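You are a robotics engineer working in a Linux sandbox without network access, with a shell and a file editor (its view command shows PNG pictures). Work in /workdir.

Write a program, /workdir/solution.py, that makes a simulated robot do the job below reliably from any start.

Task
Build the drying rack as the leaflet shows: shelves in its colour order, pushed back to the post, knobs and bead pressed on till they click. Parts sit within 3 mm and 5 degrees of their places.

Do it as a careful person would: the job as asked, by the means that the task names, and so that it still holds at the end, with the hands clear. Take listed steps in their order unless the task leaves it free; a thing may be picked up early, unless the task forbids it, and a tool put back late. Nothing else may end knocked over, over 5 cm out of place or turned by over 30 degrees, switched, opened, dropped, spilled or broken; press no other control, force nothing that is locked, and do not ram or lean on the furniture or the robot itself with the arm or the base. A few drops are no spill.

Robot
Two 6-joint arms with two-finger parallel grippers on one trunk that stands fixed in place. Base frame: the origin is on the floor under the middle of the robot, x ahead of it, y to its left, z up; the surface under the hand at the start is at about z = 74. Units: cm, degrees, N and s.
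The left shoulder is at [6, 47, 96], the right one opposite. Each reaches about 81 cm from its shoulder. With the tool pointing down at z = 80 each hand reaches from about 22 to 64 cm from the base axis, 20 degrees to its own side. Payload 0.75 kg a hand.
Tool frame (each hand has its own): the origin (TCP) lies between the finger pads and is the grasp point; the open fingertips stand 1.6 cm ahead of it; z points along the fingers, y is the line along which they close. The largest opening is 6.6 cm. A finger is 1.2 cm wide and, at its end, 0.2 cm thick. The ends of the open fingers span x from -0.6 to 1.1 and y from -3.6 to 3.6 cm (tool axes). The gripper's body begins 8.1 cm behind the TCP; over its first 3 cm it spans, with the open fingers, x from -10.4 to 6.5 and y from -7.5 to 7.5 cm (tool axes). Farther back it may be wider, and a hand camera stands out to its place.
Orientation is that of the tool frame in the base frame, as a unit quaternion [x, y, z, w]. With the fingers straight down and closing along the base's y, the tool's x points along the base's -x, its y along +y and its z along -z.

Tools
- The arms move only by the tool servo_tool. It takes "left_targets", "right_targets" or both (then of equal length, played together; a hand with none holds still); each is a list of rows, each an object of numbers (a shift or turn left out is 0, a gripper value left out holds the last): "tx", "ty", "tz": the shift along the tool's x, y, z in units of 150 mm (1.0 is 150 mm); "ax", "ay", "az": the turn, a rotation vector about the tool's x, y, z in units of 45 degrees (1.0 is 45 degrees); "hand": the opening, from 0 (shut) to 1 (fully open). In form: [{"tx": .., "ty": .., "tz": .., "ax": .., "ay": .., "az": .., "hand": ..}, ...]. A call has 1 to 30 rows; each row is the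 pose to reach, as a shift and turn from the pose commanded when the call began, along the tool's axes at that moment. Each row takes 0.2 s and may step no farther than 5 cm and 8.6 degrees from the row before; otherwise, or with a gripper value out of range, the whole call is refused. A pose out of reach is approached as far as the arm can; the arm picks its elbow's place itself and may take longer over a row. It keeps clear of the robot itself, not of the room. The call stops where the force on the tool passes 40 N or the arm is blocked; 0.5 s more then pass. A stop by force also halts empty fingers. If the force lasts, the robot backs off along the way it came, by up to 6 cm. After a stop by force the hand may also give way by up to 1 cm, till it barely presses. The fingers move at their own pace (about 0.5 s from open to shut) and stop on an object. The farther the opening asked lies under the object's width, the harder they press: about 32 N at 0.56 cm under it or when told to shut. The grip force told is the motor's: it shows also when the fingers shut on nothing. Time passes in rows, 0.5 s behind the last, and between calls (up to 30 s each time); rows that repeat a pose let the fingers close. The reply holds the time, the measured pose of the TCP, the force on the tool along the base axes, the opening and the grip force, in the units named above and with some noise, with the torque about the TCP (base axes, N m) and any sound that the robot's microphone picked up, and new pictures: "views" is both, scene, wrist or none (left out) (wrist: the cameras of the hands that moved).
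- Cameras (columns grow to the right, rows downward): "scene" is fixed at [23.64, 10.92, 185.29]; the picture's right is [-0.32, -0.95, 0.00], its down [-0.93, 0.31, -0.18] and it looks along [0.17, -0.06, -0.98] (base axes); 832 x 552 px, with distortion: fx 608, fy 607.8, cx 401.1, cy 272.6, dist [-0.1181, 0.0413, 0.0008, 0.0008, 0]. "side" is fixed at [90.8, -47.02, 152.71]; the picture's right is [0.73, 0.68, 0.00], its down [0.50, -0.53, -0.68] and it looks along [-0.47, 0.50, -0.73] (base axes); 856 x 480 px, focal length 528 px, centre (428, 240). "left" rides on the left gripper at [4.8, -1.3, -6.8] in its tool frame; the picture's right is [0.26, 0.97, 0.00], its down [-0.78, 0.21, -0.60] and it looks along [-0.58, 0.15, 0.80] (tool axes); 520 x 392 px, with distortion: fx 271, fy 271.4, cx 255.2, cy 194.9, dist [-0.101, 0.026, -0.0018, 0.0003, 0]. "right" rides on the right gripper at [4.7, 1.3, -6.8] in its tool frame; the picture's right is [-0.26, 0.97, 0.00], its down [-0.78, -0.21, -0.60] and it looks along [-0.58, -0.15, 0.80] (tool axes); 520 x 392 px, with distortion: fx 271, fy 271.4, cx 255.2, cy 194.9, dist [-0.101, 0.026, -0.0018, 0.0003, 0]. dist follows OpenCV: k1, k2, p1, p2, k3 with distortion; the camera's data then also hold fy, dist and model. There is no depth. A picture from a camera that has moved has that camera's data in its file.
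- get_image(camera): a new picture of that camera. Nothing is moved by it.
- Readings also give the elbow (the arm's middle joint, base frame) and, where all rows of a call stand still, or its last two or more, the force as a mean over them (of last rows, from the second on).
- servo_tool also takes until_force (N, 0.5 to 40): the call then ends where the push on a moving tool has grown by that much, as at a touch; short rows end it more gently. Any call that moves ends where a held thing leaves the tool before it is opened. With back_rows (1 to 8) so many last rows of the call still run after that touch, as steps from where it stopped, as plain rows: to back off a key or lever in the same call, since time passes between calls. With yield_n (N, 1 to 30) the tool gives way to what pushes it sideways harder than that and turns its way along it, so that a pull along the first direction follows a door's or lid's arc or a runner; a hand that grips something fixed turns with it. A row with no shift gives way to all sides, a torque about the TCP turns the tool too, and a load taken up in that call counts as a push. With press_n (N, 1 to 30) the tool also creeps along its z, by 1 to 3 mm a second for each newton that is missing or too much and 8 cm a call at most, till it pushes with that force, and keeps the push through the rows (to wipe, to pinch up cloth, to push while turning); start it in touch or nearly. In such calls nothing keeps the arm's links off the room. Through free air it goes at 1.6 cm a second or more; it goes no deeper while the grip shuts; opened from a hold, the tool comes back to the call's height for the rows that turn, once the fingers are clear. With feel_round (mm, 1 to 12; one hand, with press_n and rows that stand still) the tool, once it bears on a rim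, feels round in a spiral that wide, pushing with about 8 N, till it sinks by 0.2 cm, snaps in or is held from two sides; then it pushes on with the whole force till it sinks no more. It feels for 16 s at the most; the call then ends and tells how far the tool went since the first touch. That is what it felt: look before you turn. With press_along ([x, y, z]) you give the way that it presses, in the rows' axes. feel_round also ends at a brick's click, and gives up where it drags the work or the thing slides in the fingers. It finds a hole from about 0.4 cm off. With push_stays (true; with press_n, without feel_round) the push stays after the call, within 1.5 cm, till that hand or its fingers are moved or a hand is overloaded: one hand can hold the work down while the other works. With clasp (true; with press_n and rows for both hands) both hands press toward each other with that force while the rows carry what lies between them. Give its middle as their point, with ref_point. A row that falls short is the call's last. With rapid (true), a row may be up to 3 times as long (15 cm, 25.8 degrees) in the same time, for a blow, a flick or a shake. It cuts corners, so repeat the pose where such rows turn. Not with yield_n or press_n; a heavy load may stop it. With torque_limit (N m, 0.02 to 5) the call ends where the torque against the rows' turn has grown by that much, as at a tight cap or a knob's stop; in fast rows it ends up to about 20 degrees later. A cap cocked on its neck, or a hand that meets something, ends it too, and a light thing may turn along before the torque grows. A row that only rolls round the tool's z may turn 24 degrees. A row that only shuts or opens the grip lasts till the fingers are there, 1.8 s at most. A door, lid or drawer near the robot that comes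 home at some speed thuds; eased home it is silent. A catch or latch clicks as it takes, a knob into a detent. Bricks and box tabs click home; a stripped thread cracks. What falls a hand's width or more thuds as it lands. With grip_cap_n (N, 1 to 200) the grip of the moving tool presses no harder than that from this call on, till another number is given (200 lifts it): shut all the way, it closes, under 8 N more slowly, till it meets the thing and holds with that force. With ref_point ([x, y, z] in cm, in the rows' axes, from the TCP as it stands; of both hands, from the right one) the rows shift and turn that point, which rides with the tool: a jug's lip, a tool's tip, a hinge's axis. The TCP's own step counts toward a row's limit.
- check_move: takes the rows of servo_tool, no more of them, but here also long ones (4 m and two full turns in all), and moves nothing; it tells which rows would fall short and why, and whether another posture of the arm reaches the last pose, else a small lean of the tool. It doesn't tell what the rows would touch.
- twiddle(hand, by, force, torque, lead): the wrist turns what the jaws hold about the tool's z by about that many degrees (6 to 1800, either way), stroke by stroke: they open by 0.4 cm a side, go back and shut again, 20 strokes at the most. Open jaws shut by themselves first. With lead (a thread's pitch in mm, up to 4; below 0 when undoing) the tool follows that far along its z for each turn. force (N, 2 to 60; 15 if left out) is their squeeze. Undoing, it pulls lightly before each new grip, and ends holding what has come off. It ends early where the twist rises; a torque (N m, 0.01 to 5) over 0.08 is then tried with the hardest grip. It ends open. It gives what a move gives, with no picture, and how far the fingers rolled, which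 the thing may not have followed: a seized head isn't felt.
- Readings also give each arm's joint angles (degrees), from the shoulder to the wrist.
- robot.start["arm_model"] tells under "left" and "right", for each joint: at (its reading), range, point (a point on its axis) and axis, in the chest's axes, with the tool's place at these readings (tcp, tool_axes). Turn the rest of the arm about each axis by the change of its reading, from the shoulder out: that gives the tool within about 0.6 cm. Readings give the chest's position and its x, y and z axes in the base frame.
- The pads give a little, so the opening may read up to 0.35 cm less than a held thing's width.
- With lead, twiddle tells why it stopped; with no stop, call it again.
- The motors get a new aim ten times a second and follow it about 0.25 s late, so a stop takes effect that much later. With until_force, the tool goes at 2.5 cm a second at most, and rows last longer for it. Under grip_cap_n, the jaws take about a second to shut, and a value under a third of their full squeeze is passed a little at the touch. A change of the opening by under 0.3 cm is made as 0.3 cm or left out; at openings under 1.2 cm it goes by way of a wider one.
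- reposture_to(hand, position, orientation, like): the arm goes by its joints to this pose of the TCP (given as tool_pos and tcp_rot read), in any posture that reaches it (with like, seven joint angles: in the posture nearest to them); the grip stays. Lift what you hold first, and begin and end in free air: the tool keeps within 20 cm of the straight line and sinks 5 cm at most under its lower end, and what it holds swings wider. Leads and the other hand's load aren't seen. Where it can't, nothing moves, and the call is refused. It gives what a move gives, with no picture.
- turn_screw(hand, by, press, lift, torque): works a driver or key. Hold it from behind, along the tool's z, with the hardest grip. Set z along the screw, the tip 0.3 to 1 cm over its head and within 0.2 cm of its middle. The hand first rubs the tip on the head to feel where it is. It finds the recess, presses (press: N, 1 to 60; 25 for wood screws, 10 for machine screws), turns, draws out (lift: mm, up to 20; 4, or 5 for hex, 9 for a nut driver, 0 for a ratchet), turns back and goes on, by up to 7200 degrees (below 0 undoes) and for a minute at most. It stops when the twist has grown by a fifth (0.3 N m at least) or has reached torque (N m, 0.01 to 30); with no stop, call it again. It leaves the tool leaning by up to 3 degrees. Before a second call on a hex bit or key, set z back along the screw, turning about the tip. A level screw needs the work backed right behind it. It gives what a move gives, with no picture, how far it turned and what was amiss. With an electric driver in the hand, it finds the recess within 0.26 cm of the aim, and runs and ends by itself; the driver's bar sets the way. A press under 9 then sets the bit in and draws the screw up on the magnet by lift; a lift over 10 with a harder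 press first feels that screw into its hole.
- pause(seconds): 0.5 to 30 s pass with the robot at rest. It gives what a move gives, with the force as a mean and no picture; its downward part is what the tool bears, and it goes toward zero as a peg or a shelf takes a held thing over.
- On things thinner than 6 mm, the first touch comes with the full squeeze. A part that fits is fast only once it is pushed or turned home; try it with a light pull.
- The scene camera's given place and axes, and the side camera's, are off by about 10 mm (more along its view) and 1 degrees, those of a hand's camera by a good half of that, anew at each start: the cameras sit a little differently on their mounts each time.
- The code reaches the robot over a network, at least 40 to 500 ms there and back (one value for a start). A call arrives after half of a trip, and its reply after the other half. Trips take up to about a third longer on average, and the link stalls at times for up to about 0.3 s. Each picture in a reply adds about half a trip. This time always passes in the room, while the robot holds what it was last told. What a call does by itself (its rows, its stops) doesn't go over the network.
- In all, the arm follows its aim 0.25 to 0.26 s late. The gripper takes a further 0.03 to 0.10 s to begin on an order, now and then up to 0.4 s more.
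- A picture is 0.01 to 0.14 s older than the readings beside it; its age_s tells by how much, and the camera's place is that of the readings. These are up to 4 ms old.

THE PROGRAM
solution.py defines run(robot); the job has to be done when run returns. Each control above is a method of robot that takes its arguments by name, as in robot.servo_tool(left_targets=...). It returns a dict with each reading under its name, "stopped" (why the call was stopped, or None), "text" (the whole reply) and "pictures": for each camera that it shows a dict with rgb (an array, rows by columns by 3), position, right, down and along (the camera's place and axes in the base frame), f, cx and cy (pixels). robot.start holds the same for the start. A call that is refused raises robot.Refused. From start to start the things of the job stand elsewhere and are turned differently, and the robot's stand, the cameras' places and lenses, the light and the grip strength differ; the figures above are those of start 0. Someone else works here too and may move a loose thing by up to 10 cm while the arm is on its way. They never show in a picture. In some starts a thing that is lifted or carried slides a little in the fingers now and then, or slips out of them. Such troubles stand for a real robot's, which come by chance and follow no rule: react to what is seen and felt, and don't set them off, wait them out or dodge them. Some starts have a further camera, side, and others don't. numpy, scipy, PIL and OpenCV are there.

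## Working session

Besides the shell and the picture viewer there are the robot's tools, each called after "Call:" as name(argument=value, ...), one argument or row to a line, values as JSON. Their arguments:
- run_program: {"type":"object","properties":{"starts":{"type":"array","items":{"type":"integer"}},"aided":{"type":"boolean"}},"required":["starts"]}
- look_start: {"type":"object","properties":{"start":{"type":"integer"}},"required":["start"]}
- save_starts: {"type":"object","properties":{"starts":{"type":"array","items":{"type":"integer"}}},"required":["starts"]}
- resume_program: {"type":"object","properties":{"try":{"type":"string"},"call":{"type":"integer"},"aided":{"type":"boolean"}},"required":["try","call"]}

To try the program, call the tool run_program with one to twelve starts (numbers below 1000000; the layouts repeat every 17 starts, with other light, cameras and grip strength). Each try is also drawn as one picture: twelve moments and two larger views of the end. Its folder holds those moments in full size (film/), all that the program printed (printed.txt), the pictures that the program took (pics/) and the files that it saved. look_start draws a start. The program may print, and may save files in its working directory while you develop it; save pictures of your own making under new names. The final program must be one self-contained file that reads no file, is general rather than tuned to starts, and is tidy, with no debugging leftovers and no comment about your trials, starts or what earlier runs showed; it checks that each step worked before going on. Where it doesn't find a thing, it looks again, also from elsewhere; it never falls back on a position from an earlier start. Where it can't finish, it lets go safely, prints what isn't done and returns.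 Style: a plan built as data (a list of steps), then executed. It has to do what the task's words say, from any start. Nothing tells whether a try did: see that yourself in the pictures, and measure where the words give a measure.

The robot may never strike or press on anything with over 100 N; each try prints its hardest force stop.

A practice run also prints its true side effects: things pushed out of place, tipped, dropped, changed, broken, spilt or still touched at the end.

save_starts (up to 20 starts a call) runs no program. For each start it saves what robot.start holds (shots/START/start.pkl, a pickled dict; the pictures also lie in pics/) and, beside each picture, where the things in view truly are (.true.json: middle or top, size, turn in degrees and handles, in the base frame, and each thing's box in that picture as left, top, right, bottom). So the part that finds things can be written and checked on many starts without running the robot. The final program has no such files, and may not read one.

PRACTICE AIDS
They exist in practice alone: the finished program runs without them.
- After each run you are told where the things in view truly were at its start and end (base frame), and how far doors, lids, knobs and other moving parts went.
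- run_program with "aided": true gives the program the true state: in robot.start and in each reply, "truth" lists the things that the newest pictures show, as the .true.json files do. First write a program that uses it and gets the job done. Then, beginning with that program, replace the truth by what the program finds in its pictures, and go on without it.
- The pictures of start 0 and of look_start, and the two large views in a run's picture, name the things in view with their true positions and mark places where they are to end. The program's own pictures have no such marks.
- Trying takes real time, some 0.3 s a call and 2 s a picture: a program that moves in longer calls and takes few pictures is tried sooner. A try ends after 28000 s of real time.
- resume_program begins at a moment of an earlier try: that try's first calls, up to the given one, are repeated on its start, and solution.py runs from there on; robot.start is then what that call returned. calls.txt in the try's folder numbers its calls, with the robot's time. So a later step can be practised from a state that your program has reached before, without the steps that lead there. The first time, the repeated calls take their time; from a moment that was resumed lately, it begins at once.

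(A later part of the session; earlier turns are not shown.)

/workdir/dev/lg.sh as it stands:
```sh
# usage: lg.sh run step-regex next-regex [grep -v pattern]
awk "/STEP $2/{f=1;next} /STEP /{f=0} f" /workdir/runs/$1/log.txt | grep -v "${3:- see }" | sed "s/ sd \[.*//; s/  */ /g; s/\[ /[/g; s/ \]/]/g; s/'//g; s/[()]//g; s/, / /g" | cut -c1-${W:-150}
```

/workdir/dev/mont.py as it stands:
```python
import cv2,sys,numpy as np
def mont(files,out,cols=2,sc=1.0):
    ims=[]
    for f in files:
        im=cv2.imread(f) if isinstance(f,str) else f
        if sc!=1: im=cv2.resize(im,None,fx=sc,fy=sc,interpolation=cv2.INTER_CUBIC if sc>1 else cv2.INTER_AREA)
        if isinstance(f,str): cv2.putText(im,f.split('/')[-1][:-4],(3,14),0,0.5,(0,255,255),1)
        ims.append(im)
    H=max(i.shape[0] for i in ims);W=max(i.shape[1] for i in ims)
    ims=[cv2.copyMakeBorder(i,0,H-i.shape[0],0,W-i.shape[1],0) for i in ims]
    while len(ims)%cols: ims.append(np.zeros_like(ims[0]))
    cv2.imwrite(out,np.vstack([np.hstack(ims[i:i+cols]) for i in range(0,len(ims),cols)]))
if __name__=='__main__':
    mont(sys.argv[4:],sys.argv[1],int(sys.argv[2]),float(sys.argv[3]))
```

Call:
run_program(
  starts=[94,96,98,100,102,87,88,90],
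)

```text
start 94: the program ran to its end; ended at 1062 s after 826 calls; force stops 0; side effects: none; picture: runs/044_start94/film.png
truly, at the start (base frame, cm): rack base middle [41.2, -5.2, 75.0], turned 16.0 degrees; side panel middle [49.0, 38.1, 85.4], turned -90.0 degrees; side panel middle [49.0, -44.1, 85.4], turned 90.0 degrees; stop post middle [45.5, 14.5, 82.1], turned -90.0 degrees; yoke middle [51.8, -30.0, 76.0], turned -90.0 degrees; handle rod middle [52.1, 22.9, 76.1], turned 0.0 degrees; slatted shelf middle [32.2, 18.7, 75.5], turned -90.0 degrees; slatted shelf middle [31.5, -40.8, 75.5], turned -166.0 degrees; slatted shelf middle [31.5, 39.2, 75.5], turned -159.0 degrees; slatted shelf middle [32.2, -24.7, 75.5], turned -90.0 degrees; end bead middle [45.1, -20.5, 75.7], turned -180.0 degrees; shelf knob middle [48.1, 29.5, 75.5], turned 117.0 degrees; shelf knob middle [43.1, -27.6, 75.5], turned -152.0 degrees; shelf knob middle [56.3, 12.9, 75.2], turned -53.0 degrees; shelf knob middle [43.1, -48.7, 74.9], turned -56.0 degrees; rack board middle [39.0, 26.0, 75.1], turned -90.0 degrees
truly, at the end (base frame, cm): rack base middle [44.4, -1.0, 75.0], turned -89.0 degrees; side panel middle [43.6, 4.7, 85.1], turned -89.0 degrees; side panel middle [43.8, -6.7, 85.1], turned 91.0 degrees; stop post middle [50.1, -0.9, 81.7], turned -134.0 degrees; yoke middle [43.7, -1.0, 91.4], turned -89.0 degrees; handle rod middle [43.7, -0.8, 94.1], turned -179.0 degrees; slatted shelf middle [41.5, -1.1, 78.1], turned -89.0 degrees; slatted shelf middle [41.5, -1.1, 81.6], turned -88.0 degrees; slatted shelf middle [41.5, -1.1, 85.1], turned -88.0 degrees; slatted shelf middle [41.3, -1.0, 88.6], turned -89.0 degrees; end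 bead middle [43.9, -9.0, 94.1], turned 1.0 degrees; shelf knob middle [35.0, -1.2, 79.0], turned -106.0 degrees; shelf knob middle [34.9, -1.3, 82.5], turned 91.0 degrees; shelf knob middle [35.0, -1.3, 86.0], turned -65.0 degrees; shelf knob middle [34.8, -1.1, 89.5], turned 100.0 degrees
set the base straight: the base is not where it was
fit the yoke: the move was hindered: stopped in row 6 (right hand): the held thing left the tool; the commanded pose is now the measured one
press knob 3 on: the fingers did not get down to the yellow knob

start 96: the program ran to its end; ended at 1350 s after 850 calls; force stops 0; side effects: none; picture: runs/044_start96/film.png
truly, at the start (base frame, cm): rack base middle [43.4, 7.0, 75.0], turned 160.0 degrees; side panel middle [49.0, 48.1, 85.4], turned -90.0 degrees; side panel middle [49.0, -34.1, 85.4], turned 90.0 degrees; stop post middle [45.5, 24.5, 82.1], turned -90.0 degrees; yoke middle [51.8, -20.0, 76.0], turned -90.0 degrees; handle rod middle [52.1, 32.9, 76.1], turned 0.0 degrees; slatted shelf middle [32.2, 28.7, 75.5], turned -90.0 degrees; slatted shelf middle [34.2, -38.2, 75.5], turned -3.0 degrees; slatted shelf middle [32.2, 43.3, 75.5], turned -90.0 degrees; slatted shelf middle [32.2, -14.7, 75.5], turned -90.0 degrees; end bead middle [45.1, -10.5, 75.7], turned -180.0 degrees; shelf knob middle [47.4, 38.0, 75.5], turned -103.0 degrees; shelf knob middle [54.0, -7.3, 75.5], turned -46.0 degrees; shelf knob middle [72.5, 32.2, 74.9], turned 45.0 degrees; shelf knob middle [38.9, -25.0, 75.5], turned -81.0 degrees; rack board middle [39.0, 36.0, 75.1], turned -90.0 degrees
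truly, at the end (base frame, cm): rack base middle [45.2, 4.9, 75.0], turned -91.0 degrees; side panel middle [44.5, 10.6, 85.2], turned -91.0 degrees; side panel middle [44.4, -0.8, 85.1], turned 89.0 degrees; stop post middle [51.0, 4.8, 81.7], turned -12.0 degrees; yoke middle [44.4, 4.9, 91.5], turned -91.0 degrees; handle rod middle [44.4, 5.1, 94.1], turned -1.0 degrees; slatted shelf middle [42.2, 5.0, 78.2], turned -91.0 degrees; slatted shelf middle [42.4, 4.9, 81.7], turned -90.0 degrees; slatted shelf middle [42.4, 4.9, 85.2], turned -90.0 degrees; slatted shelf middle [42.3, 5.0, 88.7], turned -92.0 degrees; end bead middle [44.4, -3.1, 94.1], turned 180.0 degrees; shelf knob middle [35.7, 5.1, 79.0], turned 106.0 degrees; shelf knob middle [35.8, 4.9, 82.5], turned -104.0 degrees; shelf knob middle [35.9, 4.9, 86.0], turned 103.0 degrees; shelf knob middle [35.8, 5.2, 89.5], turned 62.0 degrees; rack board middle [39.0, -22.0, 75.1], turned -90.0 degrees

start 98: the program ran to its end; ended at 1133 s after 872 calls; force stops 0; side effects: none; picture: runs/044_start98/film.png
truly, at the start (base frame, cm): rack base middle [50.4, -1.1, 75.0], turned -80.0 degrees; side panel middle [54.0, 38.1, 85.4], turned -90.0 degrees; side panel middle [54.0, -44.1, 85.4], turned 90.0 degrees; stop post middle [50.5, 14.5, 82.1], turned -90.0 degrees; yoke middle [56.8, -30.0, 76.0], turned -90.0 degrees; handle rod middle [57.1, 22.9, 76.1], turned 0.0 degrees; slatted shelf middle [37.2, 18.7, 75.5], turned -90.0 degrees; slatted shelf middle [36.1, -47.6, 75.5], turned 164.0 degrees; slatted shelf middle [36.7, 37.4, 75.5], turned -10.0 degrees; slatted shelf middle [37.5, -21.4, 75.5], turned 96.0 degrees; end bead middle [50.1, -20.5, 75.7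], turned -180.0 degrees; shelf knob middle [58.7, 34.6, 75.5], turned -99.0 degrees; shelf knob middle [49.3, -25.0, 75.5], turned -65.0 degrees; shelf knob middle [51.6, 33.8, 75.5], turned -142.0 degrees; shelf knob middle [48.4, -37.5, 75.5], turned -13.0 degrees; rack board middle [44.0, 26.0, 75.1], turned -90.0 degrees
truly, at the end (base frame, cm): rack base middle [46.3, -0.5, 75.0], turned -89.0 degrees; side panel middle [45.5, 5.2, 85.1], turned -89.0 degrees; side panel middle [45.6, -6.2, 85.1], turned 91.0 degrees; stop post middle [52.0, -0.4, 81.7], turned -120.0 degrees; yoke middle [45.5, -0.5, 91.5], turned -89.0 degrees; handle rod middle [45.6, -0.4, 94.1], turned 1.0 degrees; slatted shelf middle [43.4, -0.5, 78.1], turned -90.0 degrees; slatted shelf middle [43.4, -0.6, 81.6], turned -89.0 degrees; slatted shelf middle [43.4, -0.6, 85.1], turned -89.0 degrees; slatted shelf middle [43.3, -0.5, 88.6], turned -90.0 degrees; end bead middle [45.7, -8.6, 94.1], turned -179.0 degrees; shelf knob middle [36.8, -0.5, 79.0], turned -53.0 degrees; shelf knob middle [36.9, -0.7, 82.5], turned 179.0 degrees; shelf knob middle [36.9, -0.6, 86.0], turned 1.0 degrees; shelf knob middle [36.8, -0.5, 89.5], turned -53.0 degrees
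set the base straight: the base is not where it was
press knob 4 on: the red knob has not clicked

start 100: the program ran to its end; ended at 909 s after 657 calls; force stops 0; side effects: none; picture: runs/044_start100/film.png
truly, at the start (base frame, cm): rack base middle [49.6, -3.4, 75.0], turned -90.0 degrees; side panel middle [49.0, 38.1, 85.4], turned -90.0 degrees; side panel middle [49.0, -44.1, 85.4], turned 90.0 degrees; stop post middle [45.5, 14.5, 82.1], turned -90.0 degrees; yoke middle [51.8, -30.0, 76.0], turned -90.0 degrees; handle rod middle [52.1, 22.9, 76.1], turned 0.0 degrees; slatted shelf middle [32.2, 18.7, 75.5], turned -90.0 degrees; slatted shelf middle [32.2, -39.3, 75.5], turned -90.0 degrees; slatted shelf middle [31.0, 40.8, 75.5], turned 169.0 degrees; slatted shelf middle [32.2, -24.7, 75.5], turned -90.0 degrees; end bead middle [45.1, -20.5, 75.7], turned -180.0 degrees; shelf knob middle [46.1, 18.3, 75.5], turned 0.0 degrees; shelf knob middle [34.8, -13.0, 74.9], turned -35.0 degrees; shelf knob middle [58.1, 26.2, 74.9], turned 79.0 degrees; shelf knob middle [45.0, -36.0, 75.5], turned 90.0 degrees; rack board middle [39.0, -32.0, 75.1], turned -90.0 degrees
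truly, at the end (base frame, cm): rack base middle [45.3, -1.4, 75.0], turned -87.0 degrees; side panel middle [44.3, 4.2, 85.1], turned -87.0 degrees; side panel middle [44.8, -7.2, 85.1], turned 93.0 degrees; stop post middle [51.0, -1.2, 81.7], turned -118.0 degrees; yoke middle [44.6, -1.5, 91.4], turned 93.0 degrees; handle rod middle [44.5, -1.3, 94.1], turned 3.0 degrees; slatted shelf middle [42.2, -1.6, 78.1], turned -86.0 degrees; slatted shelf middle [42.4, -1.6, 81.6], turned -86.0 degrees; slatted shelf middle [32.7, 40.6, 75.5], turned 169.0 degrees; slatted shelf middle [32.2, -24.7, 75.5], turned -90.0 degrees; end bead middle [45.0, -9.5, 94.1], turned -177.0 degrees; shelf knob middle [35.7, -2.1, 79.0], turned 65.0 degrees; shelf knob middle [35.9, -2.1, 82.5], turned -133.0 degrees; shelf knob middle [58.6, 26.2, 74.9], turned 83.0 degrees; shelf knob middle [45.0, -36.0, 75.5], turned 90.0 degrees
press the bead on: the bead is not where it was
slide shelf 3 in: the yellow shelf cannot be taken to its place as it lies
slide shelf 3 in: the fingers did not shut on the yellow shelf as they should
slide shelf 3 in: the fingers did not shut on the yellow shelf as they should
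slide shelf 3 in: the fingers did not shut on the yellow shelf as they should
slide shelf 3 in: the fingers did not shut on the yellow shelf as they should
slide shelf 3 in: the fingers did not shut on the yellow shelf as they should
slide shelf 3 in: the fingers did not shut on the yellow shelf as they should
slide shelf 3 in: the fingers did not shut on the yellow shelf as they should
slide shelf 3 in: the fingers did not shut on the yellow shelf as they should
slide shelf 3 in: the fingers did not shut on the yellow shelf as they should
failed slide shelf 3 in

start 102: the program ran to its end; ended at 1094 s after 801 calls; force stops 0; side effects: none; picture: runs/044_start102/film.png
truly, at the start (base frame, cm): rack base middle [51.2, 2.3, 75.0], turned -22.0 degrees; side panel middle [54.0, 43.1, 85.4], turned -90.0 degrees; side panel middle [51.9, -39.0, 85.4], turned 87.0 degrees; stop post middle [50.5, 19.5, 82.1], turned -90.0 degrees; yoke middle [55.4, -25.1, 76.0], turned -93.0 degrees; handle rod middle [57.1, 27.9, 76.1], turned 0.0 degrees; slatted shelf middle [40.0, 20.5, 75.5], turned 95.0 degrees; slatted shelf middle [35.4, -33.3, 75.5], turned -93.0 degrees; slatted shelf middle [37.3, 48.2, 75.4], turned 90.0 degrees; slatted shelf middle [36.2, -18.8, 75.5], turned -93.0 degrees; end bead middle [49.3, -15.3, 75.7], turned 177.0 degrees; shelf knob middle [61.6, 16.3, 75.2], turned 131.0 degrees; shelf knob middle [46.6, -10.9, 75.3], turned -178.0 degrees; shelf knob middle [63.3, 24.3, 74.9], turned 24.0 degrees; shelf knob middle [48.2, -27.5, 75.5], turned -37.0 degrees; rack board middle [44.0, 31.0, 75.1], turned -90.0 degrees
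truly, at the end (base frame, cm): rack base middle [45.3, 3.3, 75.0], turned -82.0 degrees; side panel middle [43.7, 8.8, 85.1], turned -82.0 degrees; side panel middle [45.2, -2.5, 85.1], turned 97.0 degrees; stop post middle [50.9, 4.1, 81.7], turned 177.0 degrees; yoke middle [44.5, 3.2, 91.4], turned -82.0 degrees; handle rod middle [44.5, 3.3, 94.1], turned -172.0 degrees; slatted shelf middle [42.3, 2.8, 78.1], turned -82.0 degrees; slatted shelf middle [42.3, 2.9, 81.6], turned -82.0 degrees; slatted shelf middle [42.2, 2.9, 85.1], turned -82.0 degrees; slatted shelf middle [42.3, 2.9, 88.6], turned -83.0 degrees; end bead middle [45.6, -4.8, 94.1], turned -172.0 degrees; shelf knob middle [35.9, 2.0, 79.0], turned 166.0 degrees; shelf knob middle [35.8, 2.0, 82.5], turned 132.0 degrees; shelf knob middle [35.7, 2.0, 86.0], turned 92.0 degrees; shelf knob middle [35.8, 2.2, 89.5], turned -166.0 degrees

start 87: the program ran to its end; ended at 1098 s after 838 calls; force stops 0; side effects: none; picture: runs/044_start87/film.png
truly, at the start (base frame, cm): rack base middle [44.8, 6.2, 75.0], turned 25.0 degrees; side panel middle [54.0, 48.1, 85.4], turned -90.0 degrees; side panel middle [54.0, -34.1, 85.4], turned 90.0 degrees; stop post middle [50.5, 24.5, 82.1], turned -90.0 degrees; yoke middle [56.8, -20.0, 76.0], turned -90.0 degrees; handle rod middle [57.1, 32.9, 76.1], turned 0.0 degrees; slatted shelf middle [37.2, 28.7, 75.5], turned -90.0 degrees; slatted shelf middle [37.2, -29.3, 75.5], turned -90.0 degrees; slatted shelf middle [37.0, 47.7, 75.5], turned -29.0 degrees; slatted shelf middle [37.2, -14.7, 75.5], turned -90.0 degrees; end bead middle [50.1, -10.5, 75.7], turned -180.0 degrees; shelf knob middle [62.2, 39.1, 75.0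], turned 90.0 degrees; shelf knob middle [50.0, -18.0, 75.5], turned 90.0 degrees; shelf knob middle [51.4, 39.9, 75.5], turned -62.0 degrees; shelf knob middle [48.9, -23.8, 75.5], turned 118.0 degrees; rack board middle [44.0, 36.0, 75.1], turned -90.0 degrees
truly, at the end (base frame, cm): rack base middle [45.0, 4.5, 75.0], turned -91.0 degrees; side panel middle [44.3, 10.2, 85.1], turned -91.0 degrees; side panel middle [44.1, -1.2, 85.1], turned 89.0 degrees; stop post middle [50.6, 4.3, 81.7], turned -180.0 degrees; yoke middle [44.1, 4.4, 91.4], turned -91.0 degrees; handle rod middle [44.2, 4.6, 94.1], turned 179.0 degrees; slatted shelf middle [42.0, 4.5, 78.1], turned -90.0 degrees; slatted shelf middle [42.0, 4.5, 81.6], turned -90.0 degrees; slatted shelf middle [41.9, 4.5, 85.1], turned -92.0 degrees; slatted shelf middle [42.0, 4.6, 88.6], turned -91.0 degrees; end bead middle [44.0, -3.6, 94.1], turned 179.0 degrees; shelf knob middle [35.4, 4.5, 79.0], turned 146.0 degrees; shelf knob middle [35.5, 4.6, 82.5], turned 27.0 degrees; shelf knob middle [35.4, 4.7, 86.0], turned -18.0 degrees; shelf knob middle [35.4, 4.7, 89.5], turned -115.0 degrees
fit the right panel: the right panel cannot be seen in the fingers

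start 88: the program ran to its end; ended at 1338 s after 1071 calls; force stops 0; side effects: none; picture: runs/044_start88/film.png
truly, at the start (base frame, cm): rack base middle [46.5, 12.6, 75.0], turned 178.0 degrees; side panel middle [54.0, 53.1, 85.4], turned -90.0 degrees; side panel middle [54.0, -29.1, 85.4], turned 90.0 degrees; stop post middle [50.5, 29.5, 82.1], turned -90.0 degrees; yoke middle [56.8, -15.0, 76.0], turned -90.0 degrees; handle rod middle [57.1, 37.9, 76.1], turned 0.0 degrees; slatted shelf middle [37.2, 33.7, 75.5], turned -90.0 degrees; slatted shelf middle [37.2, -24.3, 75.5], turned -90.0 degrees; slatted shelf middle [36.0, 56.8, 75.5], turned 91.0 degrees; slatted shelf middle [36.6, -4.9, 75.5], turned -178.0 degrees; end bead middle [50.1, -5.5, 75.7], turned -180.0 degrees; shelf knob middle [63.2, 36.9, 74.9], turned 53.0 degrees; shelf knob middle [53.9, -1.3, 75.3], turned -67.0 degrees; shelf knob middle [77.0, 51.4, 74.9], turned -135.0 degrees; shelf knob middle [55.1, -34.6, 74.9], turned 7.0 degrees; rack board middle [44.0, 41.0, 75.1], turned -90.0 degrees
truly, at the end (base frame, cm): rack base middle [44.7, 9.0, 75.0], turned -85.0 degrees; side panel middle [43.4, 14.6, 85.1], turned -85.0 degrees; side panel middle [44.4, 3.3, 85.1], turned 95.0 degrees; stop post middle [50.3, 9.5, 81.7], turned -165.0 degrees; yoke middle [43.9, 9.0, 91.4], turned -85.0 degrees; handle rod middle [43.9, 9.1, 94.1], turned 5.0 degrees; slatted shelf middle [41.7, 8.8, 78.1], turned -86.0 degrees; slatted shelf middle [41.7, 8.8, 81.6], turned -85.0 degrees; slatted shelf middle [41.7, 8.8, 85.1], turned -84.0 degrees; slatted shelf middle [41.8, 8.7, 88.6], turned -84.0 degrees; end bead middle [44.7, 0.9, 94.1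], turned -174.0 degrees; shelf knob middle [35.2, 8.3, 79.0], turned 117.0 degrees; shelf knob middle [35.2, 8.1, 82.5], turned -132.0 degrees; shelf knob middle [35.2, 8.1, 86.0], turned -96.0 degrees; shelf knob middle [35.3, 8.0, 89.5], turned 166.0 degrees
press the bead on: the bead is not where it was
press knob 2 on: no clear way for the right arm
press knob 4 on: the red knob does not go in

start 90: the program ran to its end; ended at 835 s after 482 calls; force stops 0; side effects: none; picture: runs/044_start90/film.png
truly, at the start (base frame, cm): rack base middle [46.0, -8.6, 75.0], turned -116.0 degrees; side panel middle [53.6, 32.9, 85.4], turned -88.0 degrees; side panel middle [54.0, -49.1, 85.4], turned 90.0 degrees; stop post middle [50.8, 9.2, 82.1], turned -88.0 degrees; yoke middle [56.8, -35.0, 76.0], turned -90.0 degrees; handle rod middle [57.1, 17.8, 76.1], turned 2.0 degrees; slatted shelf middle [37.4, 13.0, 75.5], turned -88.0 degrees; slatted shelf middle [40.1, -48.3, 75.5], turned -176.0 degrees; slatted shelf middle [37.4, 31.8, 75.5], turned -95.0 degrees; slatted shelf middle [37.2, -29.7, 75.5], turned -90.0 degrees; end bead middle [50.1, -25.5, 75.7], turned -180.0 degrees; shelf knob middle [51.5, 26.4, 75.5], turned 163.0 degrees; shelf knob middle [55.0, -22.8, 75.5], turned -125.0 degrees; shelf knob middle [67.2, 24.2, 74.9], turned -119.0 degrees; shelf knob middle [53.3, -54.0, 74.9], turned 22.0 degrees; rack board middle [44.0, -37.0, 75.1], turned -90.0 degrees
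truly, at the end (base frame, cm): rack base middle [35.2, -7.6, 75.0], turned -146.0 degrees; side panel middle [39.6, -3.5, 85.2], turned -146.0 degrees; side panel middle [29.6, -10.0, 86.7], turned 33.0 degrees; stop post middle [38.3, -12.3, 81.7], turned -45.0 degrees; yoke middle [35.1, -6.5, 92.2], turned 34.0 degrees; handle rod middle [37.6, -4.8, 94.0], turned 124.0 degrees; slatted shelf middle [37.4, 13.0, 75.5], turned -88.0 degrees; slatted shelf middle [40.1, -48.3, 75.5], turned -176.0 degrees; slatted shelf middle [37.4, 31.8, 75.5], turned -95.0 degrees; slatted shelf middle [37.2, -29.7, 75.5], turned -90.0 degrees; end bead middle [33.1, 3.0, 75.1], turned 45.0 degrees; shelf knob middle [51.5, 26.4, 75.5], turned 163.0 degrees; shelf knob middle [55.0, -22.8, 75.5], turned -125.0 degrees; shelf knob middle [67.2, 24.2, 74.9], turned -119.0 degrees; shelf knob middle [53.3, -54.0, 74.9], turned 22.0 degrees
press the bead on: the move was refused: row 1 steps farther than a row can; nothing moved
press the bead on: out of the right arm's reach
press the bead on: the rod is not where it was
press the bead on: the base cannot be found
press the bead on: the base cannot be found
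press the bead on: the base cannot be found
press the bead on: the base cannot be found
press the bead on: the base cannot be found
press the bead on: the base cannot be found
press the bead on: the base cannot be found
failed press the bead on
```

```bash
cd /workdir; python dev/summ.py runs/044_*; W=150 bash dev/lg.sh 044_start90 bead | head -60
```

```text
044_start100 bead@243 103s po3 N10 T:the bead is not where it was,snap; blueS@314 73s gr2; greenS@433 71s gr2; yellowS@547 138s gr9 T:the yellow shelf cannot be taken to its place as i,T:the fingers did not shut on the yellow shelf as th
044_start102 bead@258 94s w1 po3 N12 snap; greenS@426 70s gr2
044_start87 RP@84 64s pe2 w1 T:the right panel cannot be seen in the fingers; bead@287 92s w1 po3 N6 snap; blueS@356 70s gr2; blueK@410 80s gr2 N14 snap
044_start88 RP@95 63s pe3 w3; post@141 66s pe2 w3; bead@288 142s pe3 w3 po3 N8 T:the bead is not where it was,snap; blueS@386 68s gr2; greenS@490 77s gr2; greenK@549 58s N8 T:no clear way for the right arm,snap; redS@769 79s gr2; redK@830 237s pe13 w14 po1 N14 T:the red knob does not go in,snap
044_start90 bead@243 447s pe5 w4 po1 T:the move was refused: row 1 steps farther than a r,T:out of the right arm's reach,T:the rod is not where it was,T:the base cannot be found
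044_start94 base@10 94s gr2 T:the base is not where it was; yoke@155 67s gr2 STOP,T:the move was hindered: stopped in row 6 (right han; bead@270 83s w1 po3 N10 snap; blueS@332 74s gr2; yellowK@612 61s N14 T:the fingers did not get down to the yellow knob,snap
044_start96 bead@269 97s w1 po3 N6 snap; blueS@329 90s gr2; redS@694 100s gr2
044_start98 base@10 85s gr2 T:the base is not where it was; bead@262 74s po3 N8 snap; redK@711 174s po3 N8 T:the red knob has not clicked,snap
 243 374.9 note choice bead right cost 0.7 grip 6 stops 2
 248 385.4 miss take [-0. -0.04 -0.03]
 249 386.5 note grip bead 2.05 for 2.20 force 29.1
 255 396.0 nose 3.44 [-0.34 -0.27 -0.] [-0.48 -0.45 0.33] [7.3 3.0 -1.9] lean 0.12
 258 399.4 nose 1.81 [-0.02 -0. 0.] [-0.31 -0.11 0.24] [-6.1 -3.5 -0.5] lean 0.15
 264 410.8 miss poke [0.08 -0.06 -0.13]
 264 410.8 note peck bead 1.0 [0. 0.08] mouth [0. -0.01 -0.]
 266 413.3 nose 1.74 [-0.11 -0.01 0.] [-0.22 -0.01 0.13] [1.2 -0.4 1.1] lean 0.10
 267 415.6 nose 0.65 [0.35 0.08 -0.] [-0.48 -0.18 0.48] [-6.9 -7.8 1.6] lean 0.10
 268 415.6 nose 1.04 [0.08 0.13 -0.] [-0.03 -0.93 0.49] [-6.9 -7.8 1.6] lean 0.47
 269 420.1 note wiggled
 270 420.1 nose 0.94 [-0.03 -0.13 0.] [2.67 -0.19 1.05] [3.5 1.6 2.2] lean 0.69
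 270 420.1 note peck bead 1.0 [0. 0.08] mouth [0. -0.01 -0.01]
 272 423.1 nose 2.13 [0.18 0.31 -0.] [-1.17 -0.13 1.26] [2.7 -0.1 2.1] lean 1.19
 274 425.8 nose 2.14 [0.2 0.01 0.] [0.01 -0.34 1.9] [0.3 -4.0 2.9] lean 1.40
 275 428.6 nose 1.22 [0.6 0.03 0.] [-0.73 -0.57 0.74] [-11.2 -15.5 3.1] lean 1.40
 276 428.6 nose 1.29 [0.55 0.05 0.] [0.34 -0.37 0.74] [-11.2 -15.5 3.1] lean 1.40
 277 433.1 note wiggled
 278 433.1 nose 1.63 [0.29 -0.12 0.] [0.93 0.07 -0.21] [3.0 -5.1 2.5] lean 1.40
 278 433.1 note peck bead 1.0 [0.06 0.16] mouth [0.01 -0.01 -0.]
 280 436.4 nose 2.11 [0.1 0.15 -0.] [-0.06 -0.62 0.3] [-8.6 -9.2 -0.3] lean 1.52
 281 439.2 nose 1.25 [0.6 0.03 -0.] [-1.04 -0.47 0.56] [-11.6 -17.9 2.7] lean 1.52
 282 439.2 nose 1.29 [0.6 0.05 -0.] [-0.14 -0.39 0.5] [-11.6 -17.9 2.7] lean 1.52
 283 443.7 note wiggled
 284 443.7 nose 1.85 [0.33 0.07 0.] [0.45 0.37 -1.] [3.3 -5.0 3.3] lean 1.79
 284 443.7 note peck bead 1.0 [-0.1 0.05] mouth [0.01 -0.01 -0.]
 286 447.0 nose 2.66 [0.27 -0.07 0.] [-0.39 -1.02 0.36] [-8.4 -11.7 0.1] lean 2.34
 287 449.9 nose 1.57 [0.73 -0.27 0.] [-1.26 -0.37 0.09] [-12.3 -19.0 1.3] lean 2.34
 288 449.9 nose 1.76 [0.46 -0.22 0.] [0.43 -1.26 0.03] [-12.3 -19.0 1.3] lean 2.21
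 289 454.4 note wiggled
 290 454.4 nose 2.29 [0.72 0.07 0.] [0.47 1.43 -1.49] [-1.6 -7.2 1.4] lean 2.36
 290 454.4 note peck bead 1.0 [0.09 0.05] mouth [0.01 -0.01 -0.]
 292 457.4 nose 2.21 [0.75 0.68 0.] [-8.03 0.98 1.03] [-9.1 -13.8 -2.2] lean 2.21
 294 460.5 nose 2.61 [0.14 -0.55 0.] [-0.18 -0.12 0.25] [-8.6 -13.1 0.1] lean 2.54
 296 463.1 nose 2.62 [0.15 -0.32 0.] [-0.21 -1.11 0.82] [-4.4 -13.4 -0.6] lean 2.80
 297 466.0 nose 1.51 [0.59 -0.47 0.] [-1.38 -0.62 0.15] [-10.8 -20.2 -1.8] lean 2.80
 298 466.0 nose 2.27 [0.02 0.02 0.] [27.77 -0.72 3.4] [-10.8 -20.2 -1.8] lean 3.02
 298 466.0 TROUBLE the move was refused: row 1 steps farther than a row can; nothing moved
 306 479.1 TROUBLE out of the right arms reach
 317 494.6 note choice rod left cost 1.4 grip 1 stops 2
 319 499.1 TROUBLE the rod is not where it was
 327 513.2 spot scene base [] 
 330 517.6 spot side base [] 
 332 520.3 spot scene base [] 
 334 523.0 spot side base [] 
 336 529.1 spot left base [] 
 338 534.6 spot right base [] 
 340 539.1 spot left base [] 
 342 543.9 spot left base [] 
 344 547.9 spot right base [] 
 344 547.9 TROUBLE the base cannot be found
 352 563.5 spot scene base [] 
 355 567.8 spot side base [] 
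 356 567.8 spot scene base [] 
 357 567.8 spot side base [] 
 359 576.1 spot left base [] 
 361 581.5 spot right base [] 
 363 586.1 spot left base [] 
 365 590.9 spot left base [] 
 367 594.9 spot right base [] 
```

```bash
cd /workdir; W=150 bash dev/lg.sh 044_start100 "yellow shelf" XXX | head -50; grep -n "yellow shelf" runs/044_start100/log.txt | head -8 | cut -c1-220
```

```text
 547 765.3 TROUBLE the yellow shelf cannot be taken to its place as it lies
 552 774.4 see scene base sup 0.60 n 471 far 97 sur 0 [-0.01 0.01 0. 0. 0.24 -0.09]
 552 774.4 see scene left board sup 0.77 n 366 far 93 sur 1 [-0. 0.03 -0.01 -0.12 -0.18 0.21]
 552 774.4 see scene right board sup 0.72 n 225 far 125 sur 0 [-0.03 0.05 -0.06 0.03 0.27 -0.2]
 552 774.4 see scene yellow shelf sup 0.72 n 644 far 96 sur 0 [0.03 0.06 0.16 -0.17 -0.01 0.11]
 552 774.4 see scene red shelf sup 0.55 n 186 far 125 sur 0 [-0.02 0.01 0.03 -0.09 -0.08 0.04]
 555 778.1 spot scene yellow shelf [0.37 0.28 0.24] [30.26 38.53 74.37] 
 555 778.1 see scene yellow shelf sup 0.67 n 627 far 96 sur 1 [0.02 0.14 0.21 0.23 -0.01 -0.]
 557 782.1 see left yellow shelf sup 0.76 n 746 far 26 sur 1 [0.01 0.28 -0.05 -0.85 -0.05 -0.06]
 557 782.1 note choice yellow shelf left cost 0.5 grip 29 stops 2
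 559 785.1 see left yellow shelf sup 0.71 n 891 far 16 sur 2 [0.02 0.02 0.13 -0.38 -0.3 -0.13]
 562 789.6 miss take [0.09 0.03 0.11]
 563 790.6 note grip yellow shelf 0.00 for 3.38 force 23.8
 565 793.4 TROUBLE the fingers did not shut on the yellow shelf as they should
 567 795.3 note choice yellow shelf left cost 1.6 grip 31 stops 2
 569 797.3 see left yellow shelf sup 0.70 n 899 far 16 sur 0 [-0.03 -0. 0.09 -0.18 -0.13 -0.07]
 572 801.5 miss take [-0.05 0.07 0.15]
 574 803.5 note grip yellow shelf 0.00 for 3.38 force 25.2
 576 806.1 TROUBLE the fingers did not shut on the yellow shelf as they should
 578 808.0 note choice yellow shelf left cost 2.6 grip 11 stops 2
 580 809.4 see left yellow shelf sup 0.72 n 918 far 17 sur 0 [0.02 -0. 0.02 -0.06 -0.01 -0.04]
 583 813.7 miss take [0.01 0.02 -0.07]
 584 814.8 note grip yellow shelf 0.00 for 3.38 force 23.0
 586 817.4 TROUBLE the fingers did not shut on the yellow shelf as they should
 588 819.2 note choice yellow shelf left cost 3.6 grip 9 stops 2
 590 820.7 see left yellow shelf sup 0.73 n 918 far 17 sur 0 [-0.01 0. 0.03 -0.01 -0.12 0.02]
 593 825.0 miss take [0.01 0. -0.13]
 594 826.0 note grip yellow shelf 0.00 for 3.38 force 25.7
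 596 829.2 TROUBLE the fingers did not shut on the yellow shelf as they should
 598 831.1 note choice yellow shelf left cost 4.8 grip 28 stops 2
 600 835.5 see left yellow shelf sup 0.66 n 624 far 12 sur 0 [0.06 -0.06 0.02 0.62 -0.09 -0.08]
 604 840.6 miss take [-0.03 -0.02 0.]
 605 841.6 note grip yellow shelf 0.00 for 3.38 force 26.1
 607 844.3 TROUBLE the fingers did not shut on the yellow shelf as they should
 609 846.1 note choice yellow shelf left cost 5.7 grip 13 stops 2
 611 851.0 see left yellow shelf sup 0.68 n 855 far 18 sur 5 [-1.52 -0.34 -0.24 0.48 -0.06 -0.02]
 613 852.7 see left yellow shelf sup 0.71 n 913 far 17 sur 1 [0.02 0.03 -0. 0.05 -0.03 -0.05]
 616 856.8 miss take [-0.03 0.05 0.01]
 617 857.8 note grip yellow shelf 0.00 for 3.38 force 24.5
 619 860.7 TROUBLE the fingers did not shut on the yellow shelf as they should
 621 862.6 note choice yellow shelf left cost 6.1 grip 10 stops 2
 623 866.9 see left yellow shelf sup 0.52 n 364 far 12 sur 1 [0.05 -0.04 0.11 -1.11 -0.13 -0.27]
 628 873.4 miss take [-0.04 -0.03 -0.07]
 629 874.6 note grip yellow shelf 0.00 for 3.38 force 25.5
 631 877.5 TROUBLE the fingers did not shut on the yellow shelf as they should
 633 879.3 note choice yellow shelf left cost 7.2 grip 12 stops 2
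 635 881.3 see left yellow shelf sup 0.56 n 376 far 13 sur 1 [-0.01 -0.03 0.13 -0.91 0.01 0.06]
 638 885.5 miss take [0.05 0.05 -0.03]
 639 886.5 note grip yellow shelf 0.00 for 3.38 force 25.4
 641 889.1 TROUBLE the fingers did not shut on the yellow shelf as they should
14:   3    5.9   spot scene yellow shelf [0.49, 0.37] [30.75 38.46 74.19] 
15:   3    5.9   see scene yellow shelf sup 0.71 n 647 far 95 sur 1 [-0.06  0.2   0.08  0.1   0.03  0.16]
369: 250  358.9   see scene yellow shelf sup 0.71 n 646 far 96 sur 1 [ 0.01  0.07  0.15 -0.1  -0.04  0.12]
720: 547  765.3 STEP yellow shelf
721: 547  765.3 TROUBLE the yellow shelf cannot be taken to its place as it lies
725: 552  774.4   see scene yellow shelf sup 0.72 n 644 far 96 sur 0 [ 0.03  0.06  0.16 -0.17 -0.01  0.11]
727: 555  778.1   spot scene yellow shelf [0.37, 0.28, 0.24] [30.26 38.53 74.37] 
728: 555  778.1   see scene yellow shelf sup 0.67 n 627 far 96 sur 1 [ 0.02  0.14  0.21  0.23 -0.01 -0.  ]
```

```bash
cd /workdir; python dev/mont.py v/m.jpg 3 0.7 runs/044_start100/ov/{003_scene,557_left,559_left}.jpg runs/044_start90/ov/{260_left,266_right,268_right,274_right,284_right,296_right}.jpg; ls runs/044_start90/ov | sed -n '/^25/p;/^26/p' | tr '\n' ' '; W=150 bash dev/lg.sh 044_start90 bead XXX | sed -n 8,40p
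```

```text
251_right.jpg 254_right.jpg 255_left.jpg 257_right.jpg 258_left.jpg 260_left.jpg 266_right.jpg 268_right.jpg  254 396.0 see right bead sup 0.71 n 63 far 9 sur 5 [-0.02 -0.03 0.06 0.27 0.03 -0.71]
 254 396.0 see right mouth sup 0.63 n 40 far 10 sur 3 [0.05 0.25 -0.26 -0.39 0.05 0.08]
 255 396.0 see left base sup 0.60 n 684 far 22 sur 4 [-0.03 0.03 0.05 0.27 0.34 -0.1]
 255 396.0 see left rod sup 0.79 n 83 far 18 sur 3 [-0.04 -0. 0.03 -0.07 0.15 0.1]
 255 396.0 see left bead sup 0.75 n 51 far 20 sur 2 [-0.07 0.08 0.03 -0.1 0.09 -0.53]
 255 396.0 see left mouth sup 0.69 n 30 far 19 sur 1 [0.04 -0.02 0.01 -0.05 0.09 0.03]
 255 396.0 nose 3.44 [-0.34 -0.27 -0.] [-0.48 -0.45 0.33] [7.3 3.0 -1.9] lean 0.12
 257 399.4 see right rod sup 0.61 n 56 far 10 sur 1 [0.06 0.15 -0.09 -0.98 0.18 0.16]
 257 399.4 see right bead sup 0.90 n 63 far 9 sur 12 [-0. 0.04 -0.07 0.49 -0.19 0.59]
 258 399.4 see left rod sup 0.77 n 83 far 18 sur 4 [-0.04 -0.01 0.04 -0.05 0.11 0.13]
 258 399.4 see left bead sup 0.70 n 49 far 20 sur 4 [0.04 0.03 0.05 -0.18 0.35 -0.01]
 258 399.4 nose 1.81 [-0.02 -0. 0.] [-0.31 -0.11 0.24] [-6.1 -3.5 -0.5] lean 0.15
 260 404.7 see left rod sup 0.74 n 79 far 14 sur 5 [0.04 0.02 -0.11 -0.42 -0.12 -0.27]
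 264 410.8 miss poke [0.08 -0.06 -0.13]
 264 410.8 note peck bead 1.0 [0. 0.08] mouth [0. -0.01 -0.]
 266 413.3 see right rod sup 0.60 n 54 far 10 sur 0 [0.05 0.17 -0.06 -0.69 0.11 0.12]
 266 413.3 see right bead sup 0.92 n 63 far 9 sur 4 [-0.01 0.02 -0.06 0.13 -0.11 0.63]
 266 413.3 nose 1.74 [-0.11 -0.01 0.] [-0.22 -0.01 0.13] [1.2 -0.4 1.1] lean 0.10
 267 415.6 nose 0.65 [0.35 0.08 -0.] [-0.48 -0.18 0.48] [-6.9 -7.8 1.6] lean 0.10
 268 415.6 see right rod sup 0.54 n 53 far 10 sur 57 [0.03 -0.26 -0.1 -0.69 0.35 -0.74]
 268 415.6 see right bead sup 0.88 n 63 far 9 sur 10 [-0.01 -0.01 -0.02 1.07 -0.19 -0.46]
 268 415.6 nose 1.04 [0.08 0.13 -0.] [-0.03 -0.93 0.49] [-6.9 -7.8 1.6] lean 0.47
 269 420.1 note wiggled
 270 420.1 see right rod sup 0.60 n 54 far 10 sur 30 [-0.28 -0.09 -0.03 -1.48 0.37 -0.5]
 270 420.1 see right bead sup 0.90 n 62 far 9 sur 8 [-0.01 -0. -0.01 1.7 -0.37 -0.26]
 270 420.1 nose 0.94 [-0.03 -0.13 0.] [2.67 -0.19 1.05] [3.5 1.6 2.2] lean 0.69
 270 420.1 note peck bead 1.0 [0. 0.08] mouth [0. -0.01 -0.01]
 272 423.1 see right rod sup 0.64 n 34 far 11 sur 24 [-0.29 -0.38 -0.17 0.65 -0.12 -0.52]
 272 423.1 see right bead sup 0.90 n 62 far 9 sur 1 [0. 0.01 -0.04 0.28 -0.12 0.3]
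 272 423.1 nose 2.13 [0.18 0.31 -0.] [-1.17 -0.13 1.26] [2.7 -0.1 2.1] lean 1.19
 274 425.8 see right rod sup 0.54 n 32 far 11 sur 9 [-0.1 -0.15 -0.01 -0.64 0.2 -0.34]
 274 425.8 see right bead sup 0.77 n 62 far 9 sur 0 [-0. -0. -0.02 0.41 -0.11 0.06]
 274 425.8 nose 2.14 [0.2 0.01 0.] [0.01 -0.34 1.9] [0.3 -4.0 2.9] lean 1.40
```

View /workdir/v/m.jpg

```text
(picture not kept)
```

```bash
cd /workdir; for r in 100 88 94 96 98 102 87; do echo == $r; W=105 bash dev/lg.sh 044_start$r bead | grep -v "choice\|take\|grip\|spot\|fits\|lie \|hole\|press [1-9][0-9]\|press [68]" | sed -n '3,16p' | sed 's/mouth.*//' | cut -d' ' -f2,4-; done
```

```text
== 100
272 nose 1.86 [0.03 -0.2 0.] [-0.33 -0.01 1.67] [1.0 0.0 -0.3] lean 0.18
278 miss poke [0.01 -0.07 -0.]
278 note peck bead 1.0 [0. 0.08] 
280 nose 1.60 [0.15 0.21 -0.] [0.29 -0.01 1.82] [5.7 2.5 1.1] lean 0.14
281 nose 0.29 [0.05 0.02 -0.] [-0.15 -0.02 -0.01] [-8.5 -6.7 -1.2] lean 0.14
282 nose 0.28 [0.02 0.05 -0.] [-0.08 -0.03 0.03] [-8.5 -6.7 -1.2] lean 0.12
283 press 2 sunk 0.07 right [0.14 0.08 0.08 -0.14 -0.35 -0.12] [-0.8 -5.1 -0.8] left [0.16 -0.07 0
284 press 4 sunk 0.20 right [-0.02 0.14 0.02 -0.17 -0.05 0.04] [-6.1 -8.2 -0.9] left [-0.08 0.02 -
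288 seat bead [0.01 -0.01 0.13 -1.23 -0.63 -0.08]
291 seat rod [-0.13 -0.03 -0.06 0.02 0.5 0.18]
297 miss poke [0.02 -0.1 0.28]
303 miss poke [-0.09 0.11 0.]
304 press 2 sunk 0.04 right [-0.01 0.04 0.03 0.14 0.03 -0.08] [-1.5 -3.9 -1.3] left [0.1  0.01 0.0
305 press 4 sunk 0.08 right [0.04 0.04 0.06 -0.  -0.07 -0.36] [2.8 -5.5 -2.6] left [-0.08 0.02 -0.
== 88
317 nose 1.91 [-0.11 0.03 0.] [0.47 0.05 0.1] [-10.5 -9.6 -2.1] lean 0.30
323 miss poke [0.01 0.05 0.03]
323 note peck bead 1.0 [0. 0.08] 
325 nose 1.37 [0.15 0.37 0.] [0.43 0.08 1.37] [3.6 2.6 1.2] lean -0.03
327 nose 1.32 [0.05 0.37 0.] [0.25 -0.14 0.83] [3.7 2.7 2.8] lean -0.21
329 nose 1.82 [-0.08 0.15 0.] [-0.15 -0.07 0.15] [-0.7 -1.2 -0.1] lean -0.03
330 nose 0.99 [0.18 -0.65 -0.] [-1. -0.42 -0.62] [-10.6 -14.8 -0.8] lean -0.03
331 nose 1.22 [-0.1 -0.61 -0.] [-0.75 -1.15 -0.69] [-10.6 -14.8 -0.8] lean 0.22
332 nose 1.16 [0.39 0.02 -0.] [-0.84 -0.22 1.38] [-8.8 -13.3 -1.1] lean 0.22
333 nose 1.21 [0.26 -0.12 -0.] [-0.06 -0.61 1.81] [-8.8 -13.3 -1.1] lean 0.26
334 note wiggled
335 nose 1.09 [-0.05 -0.52 -0.] [1.95 1.09 1.02] [-5.6 -5.0 -1.6] lean 0.35
335 note peck bead 1.0 [0. 0.08] 
337 nose 1.40 [-0.2 0.68 0.] [-0.19 5.27 0.19] [-7.2 -6.3 -0.8] lean -0.04
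== 94
291 miss poke [0.1 -0.01 0.01]
291 note peck bead 1.0 [0. 0.08] 
293 nose 1.66 [0.07 -0.03 -0.] [0.16 -0.11 2.75] [5.7 4.1 2.1] lean 0.14
294 nose 0.82 [0.25 -0.09 -0.] [-0.52 -0.52 -0.23] [-9.3 -11.1 -0.6] lean 0.14
295 nose 1.10 [0.14 -0.07 -0.] [-0.59 -0.74 -0.22] [-9.3 -11.1 -0.6] lean 0.37
296 note wiggled
297 nose 0.83 [0.03 -0.02 -0.] [0.57 0.67 -0.57] [2.0 0.6 2.3] lean 0.26
298 nose 0.27 [0.01 0.12 0.] [-0.29 -0.16 0.31] [-3.0 -3.1 -0.7] lean 0.26
299 nose 0.24 [0.09 0.27 0.] [-1.4 -0.03 0.46] [-3.0 -3.1 -0.7] lean 0.23
300 press 2 sunk -0.00 right [0.05 0.  0.03 -0.14 -0.25 0.09] [-1.2 -3.8 -4.5] left [0.06 -0.03 0.
301 press 4 sunk 0.06 right [-0.  0.06 0.11 -0.07 -0.19 0.2] [-3.3 -7.8 -4.8] left [-0.07 0.  0.05
305 seat bead [0.02 0. 0.19 -1.24 0.33 0.22]
308 seat rod [-0.09 -0.01 0.01 0.47 0.94 -0.42]
315 miss poke [0.06 0.02 -0.09]
== 96
293 miss poke [-0.05 0.02 -0.]
293 note peck bead 1.0 [0. 0.08] 
295 nose 1.49 [0.01 0.07 -0.] [-0.08 -0.21 0.58] [0.5 0.0 1.9] lean -0.01
296 nose 0.71 [0.28 0.01 -0.] [-0.07 -0.46 0.46] [-9.1 -12.1 -0.3] lean -0.01
297 nose 0.97 [0.01 -0.26 0.] [1.47 -1.38 0.45] [-9.1 -12.1 -0.3] lean 0.22
298 note wiggled
299 nose 0.44 [0.04 0.11 -0.] [-1. 0.61 2.1] [3.6 3.3 1.6] lean -0.05
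300 press 2 sunk 0.20 right [-0.06 0.2  0.15 -0.03 -0.27 0.25] [-6.6 -7.7 -3.4] left [-0.  -0.17 -
301 press 4 sunk 0.31 right [-0.03 0.1  -0.02 0.23 -0.37 -0.36] [2.1 -3.5 2.9] left [-0.12 -0.08 0
305 seat bead [-0. -0.01 0.25 -0.36 0.01 0.94]
308 seat rod [-0.06 -0.01 0.02 0.69 0.48 0.52]
314 miss poke [-0.02 0.03 0.08]
320 miss poke [-0.12 0.06 0.07]
321 press 2 sunk 0.06 right [0.15 0.05 0.24 0.06 -0.68 0.32] [0.8 -3.7 -3.3] left [0.18 0.01 0.1  
== 98
283 miss poke [0. -0.01 -0.02]
283 note peck bead 1.0 [0. 0.08] 
285 nose 1.57 [0.02 0.02 0.] [0.19 -0.01 -0.2] [-3.8 -4.1 -2.4] lean -0.06
286 nose 0.22 [0.05 0.19 0.] [0.24 -0.01 2.55] [-1.6 -2.2 -1.4] lean -0.06
287 nose 0.23 [0.05 0.14 0.] [0.7 -0.74 2.38] [-1.6 -2.2 -1.4] lean -0.03
288 press 2 sunk 0.04 right [-0.01 0.04 0.02 -0.11 -0.26 -0.22] [-5.5 -8.4 -2.9] left [0.15 -0.02 
289 press 4 sunk 0.05 right [-0.03 0.01 -0.03 -0.13 -0.28 -0.13] [8.6 1.0 0.7] left [0.  -0.01 -0.
293 seat bead [0.02 -0. 0.24 -0.75 -0.46 0.76]
296 seat rod [-0.03 0.01 -0.08 0.07 0.41 -0.22]
302 miss poke [-0.11 -0.01 0.05]
308 miss poke [-0.23 0.05 -0.29]
309 press 2 sunk 0.01 right [0.09 0.01 0.09 -0.18 -0.34 -0.01] [-6.0 -6.9 -2.4] left [-0.01 0.  0.
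310 press 4 sunk -0.01 right [0.05 -0.02 0.02 -0.18 -0.22 0.19] [7.8 -0.4 -1.4] left [0.13 -0.01 0
312 ! servo_tool None {heard: snap}
== 102
286 miss poke [-0.04 -0.04 -0.25]
286 note peck bead 1.0 [0. 0.08] 
288 nose 1.53 [-0.05 -0.02 -0.] [0.01 0.19 1.72] [4.6 3.8 2.3] lean 0.06
289 nose 0.87 [0.3 0.06 0.] [-0.48 -0.54 0.27] [-9.7 -12.3 0.6] lean 0.06
290 nose 1.10 [0.14 0.33 0.] [-1.58 -1.16 0.32] [-9.7 -12.3 0.6] lean 0.32
291 note wiggled
292 nose 0.70 [0.02 0.37 0.] [7.54 0.89 0.21] [4.6 4.3 3.0] lean 0.19
293 nose 0.26 [0.06 0.28 0.] [0.13 0.06 0.3] [-10.3 -9.1 0.2] lean 0.19
294 nose 0.26 [0.06 0.28 0.] [0.73 -0.22 0.17] [-10.3 -9.1 0.2] lean 0.22
295 press 2 sunk 0.02 right [0.18 0.04 0.1  -0.09 -0.29 -0.13] [7.5 1.2 1.5] left [0.16 0.05 0.14 
296 press 4 sunk -0.00 right [-0.04 -0.03 0.03 -0.25 -0.04 0.25] [-9.5 -14.2 -2.4] left [-0.06 -0.
300 seat bead [0. 0.02 0.19 0.12 -0.33 0.13]
303 seat rod [-0.09 -0.01 0.07 -0.14 2.3 0.37]
309 miss poke [0.05 -0. -0.05]
== 87
316 miss poke [-0.15 -0.02 0.09]
316 note peck bead 1.0 [0. 0.08] 
318 nose 1.40 [-0.02 0.05 0.] [0.25 0.13 0.5] [-6.0 -5.0 -2.3] lean -0.04
319 nose 0.65 [0.29 0.1 -0.] [-0.2 -0.32 0.19] [-9.5 -11.9 -0.1] lean -0.04
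320 nose 0.97 [0.03 0.05 -0.] [-0.41 -1.21 0.32] [-9.5 -11.9 -0.1] lean 0.26
321 note wiggled
322 nose 0.57 [0.03 0.22 0.] [-1.6 0.82 0.99] [4.4 2.2 5.6] lean 0.09
323 nose 0.27 [0.13 0.29 0.] [-0.17 -0.13 0.51] [-7.2 -6.1 -1.9] lean 0.09
324 nose 0.50 [0.05 0.24 0.] [4.73 -0.69 0.48] [-7.2 -6.1 -1.9] lean 0.30
325 press 2 sunk 0.17 right [0.01 0.17 0.09 0.18 -0.35 -0.19] [-0.1 -1.9 -2.5] left [0.18 -0.07 0.
326 press 4 sunk 0.28 right [-0.08 0.11 0.06 0.27 -0.44 -0.2] [8.4 -0.1 2.3] left [-0.02 0.01 -0.0
330 seat bead [-0.04 0.01 0.2 -0.51 -0.85 0.47]
333 seat rod [-0.14 -0. 0.05 -0.02 1.32 0.41]
340 miss poke [0.15 0.05 -0.12]
```

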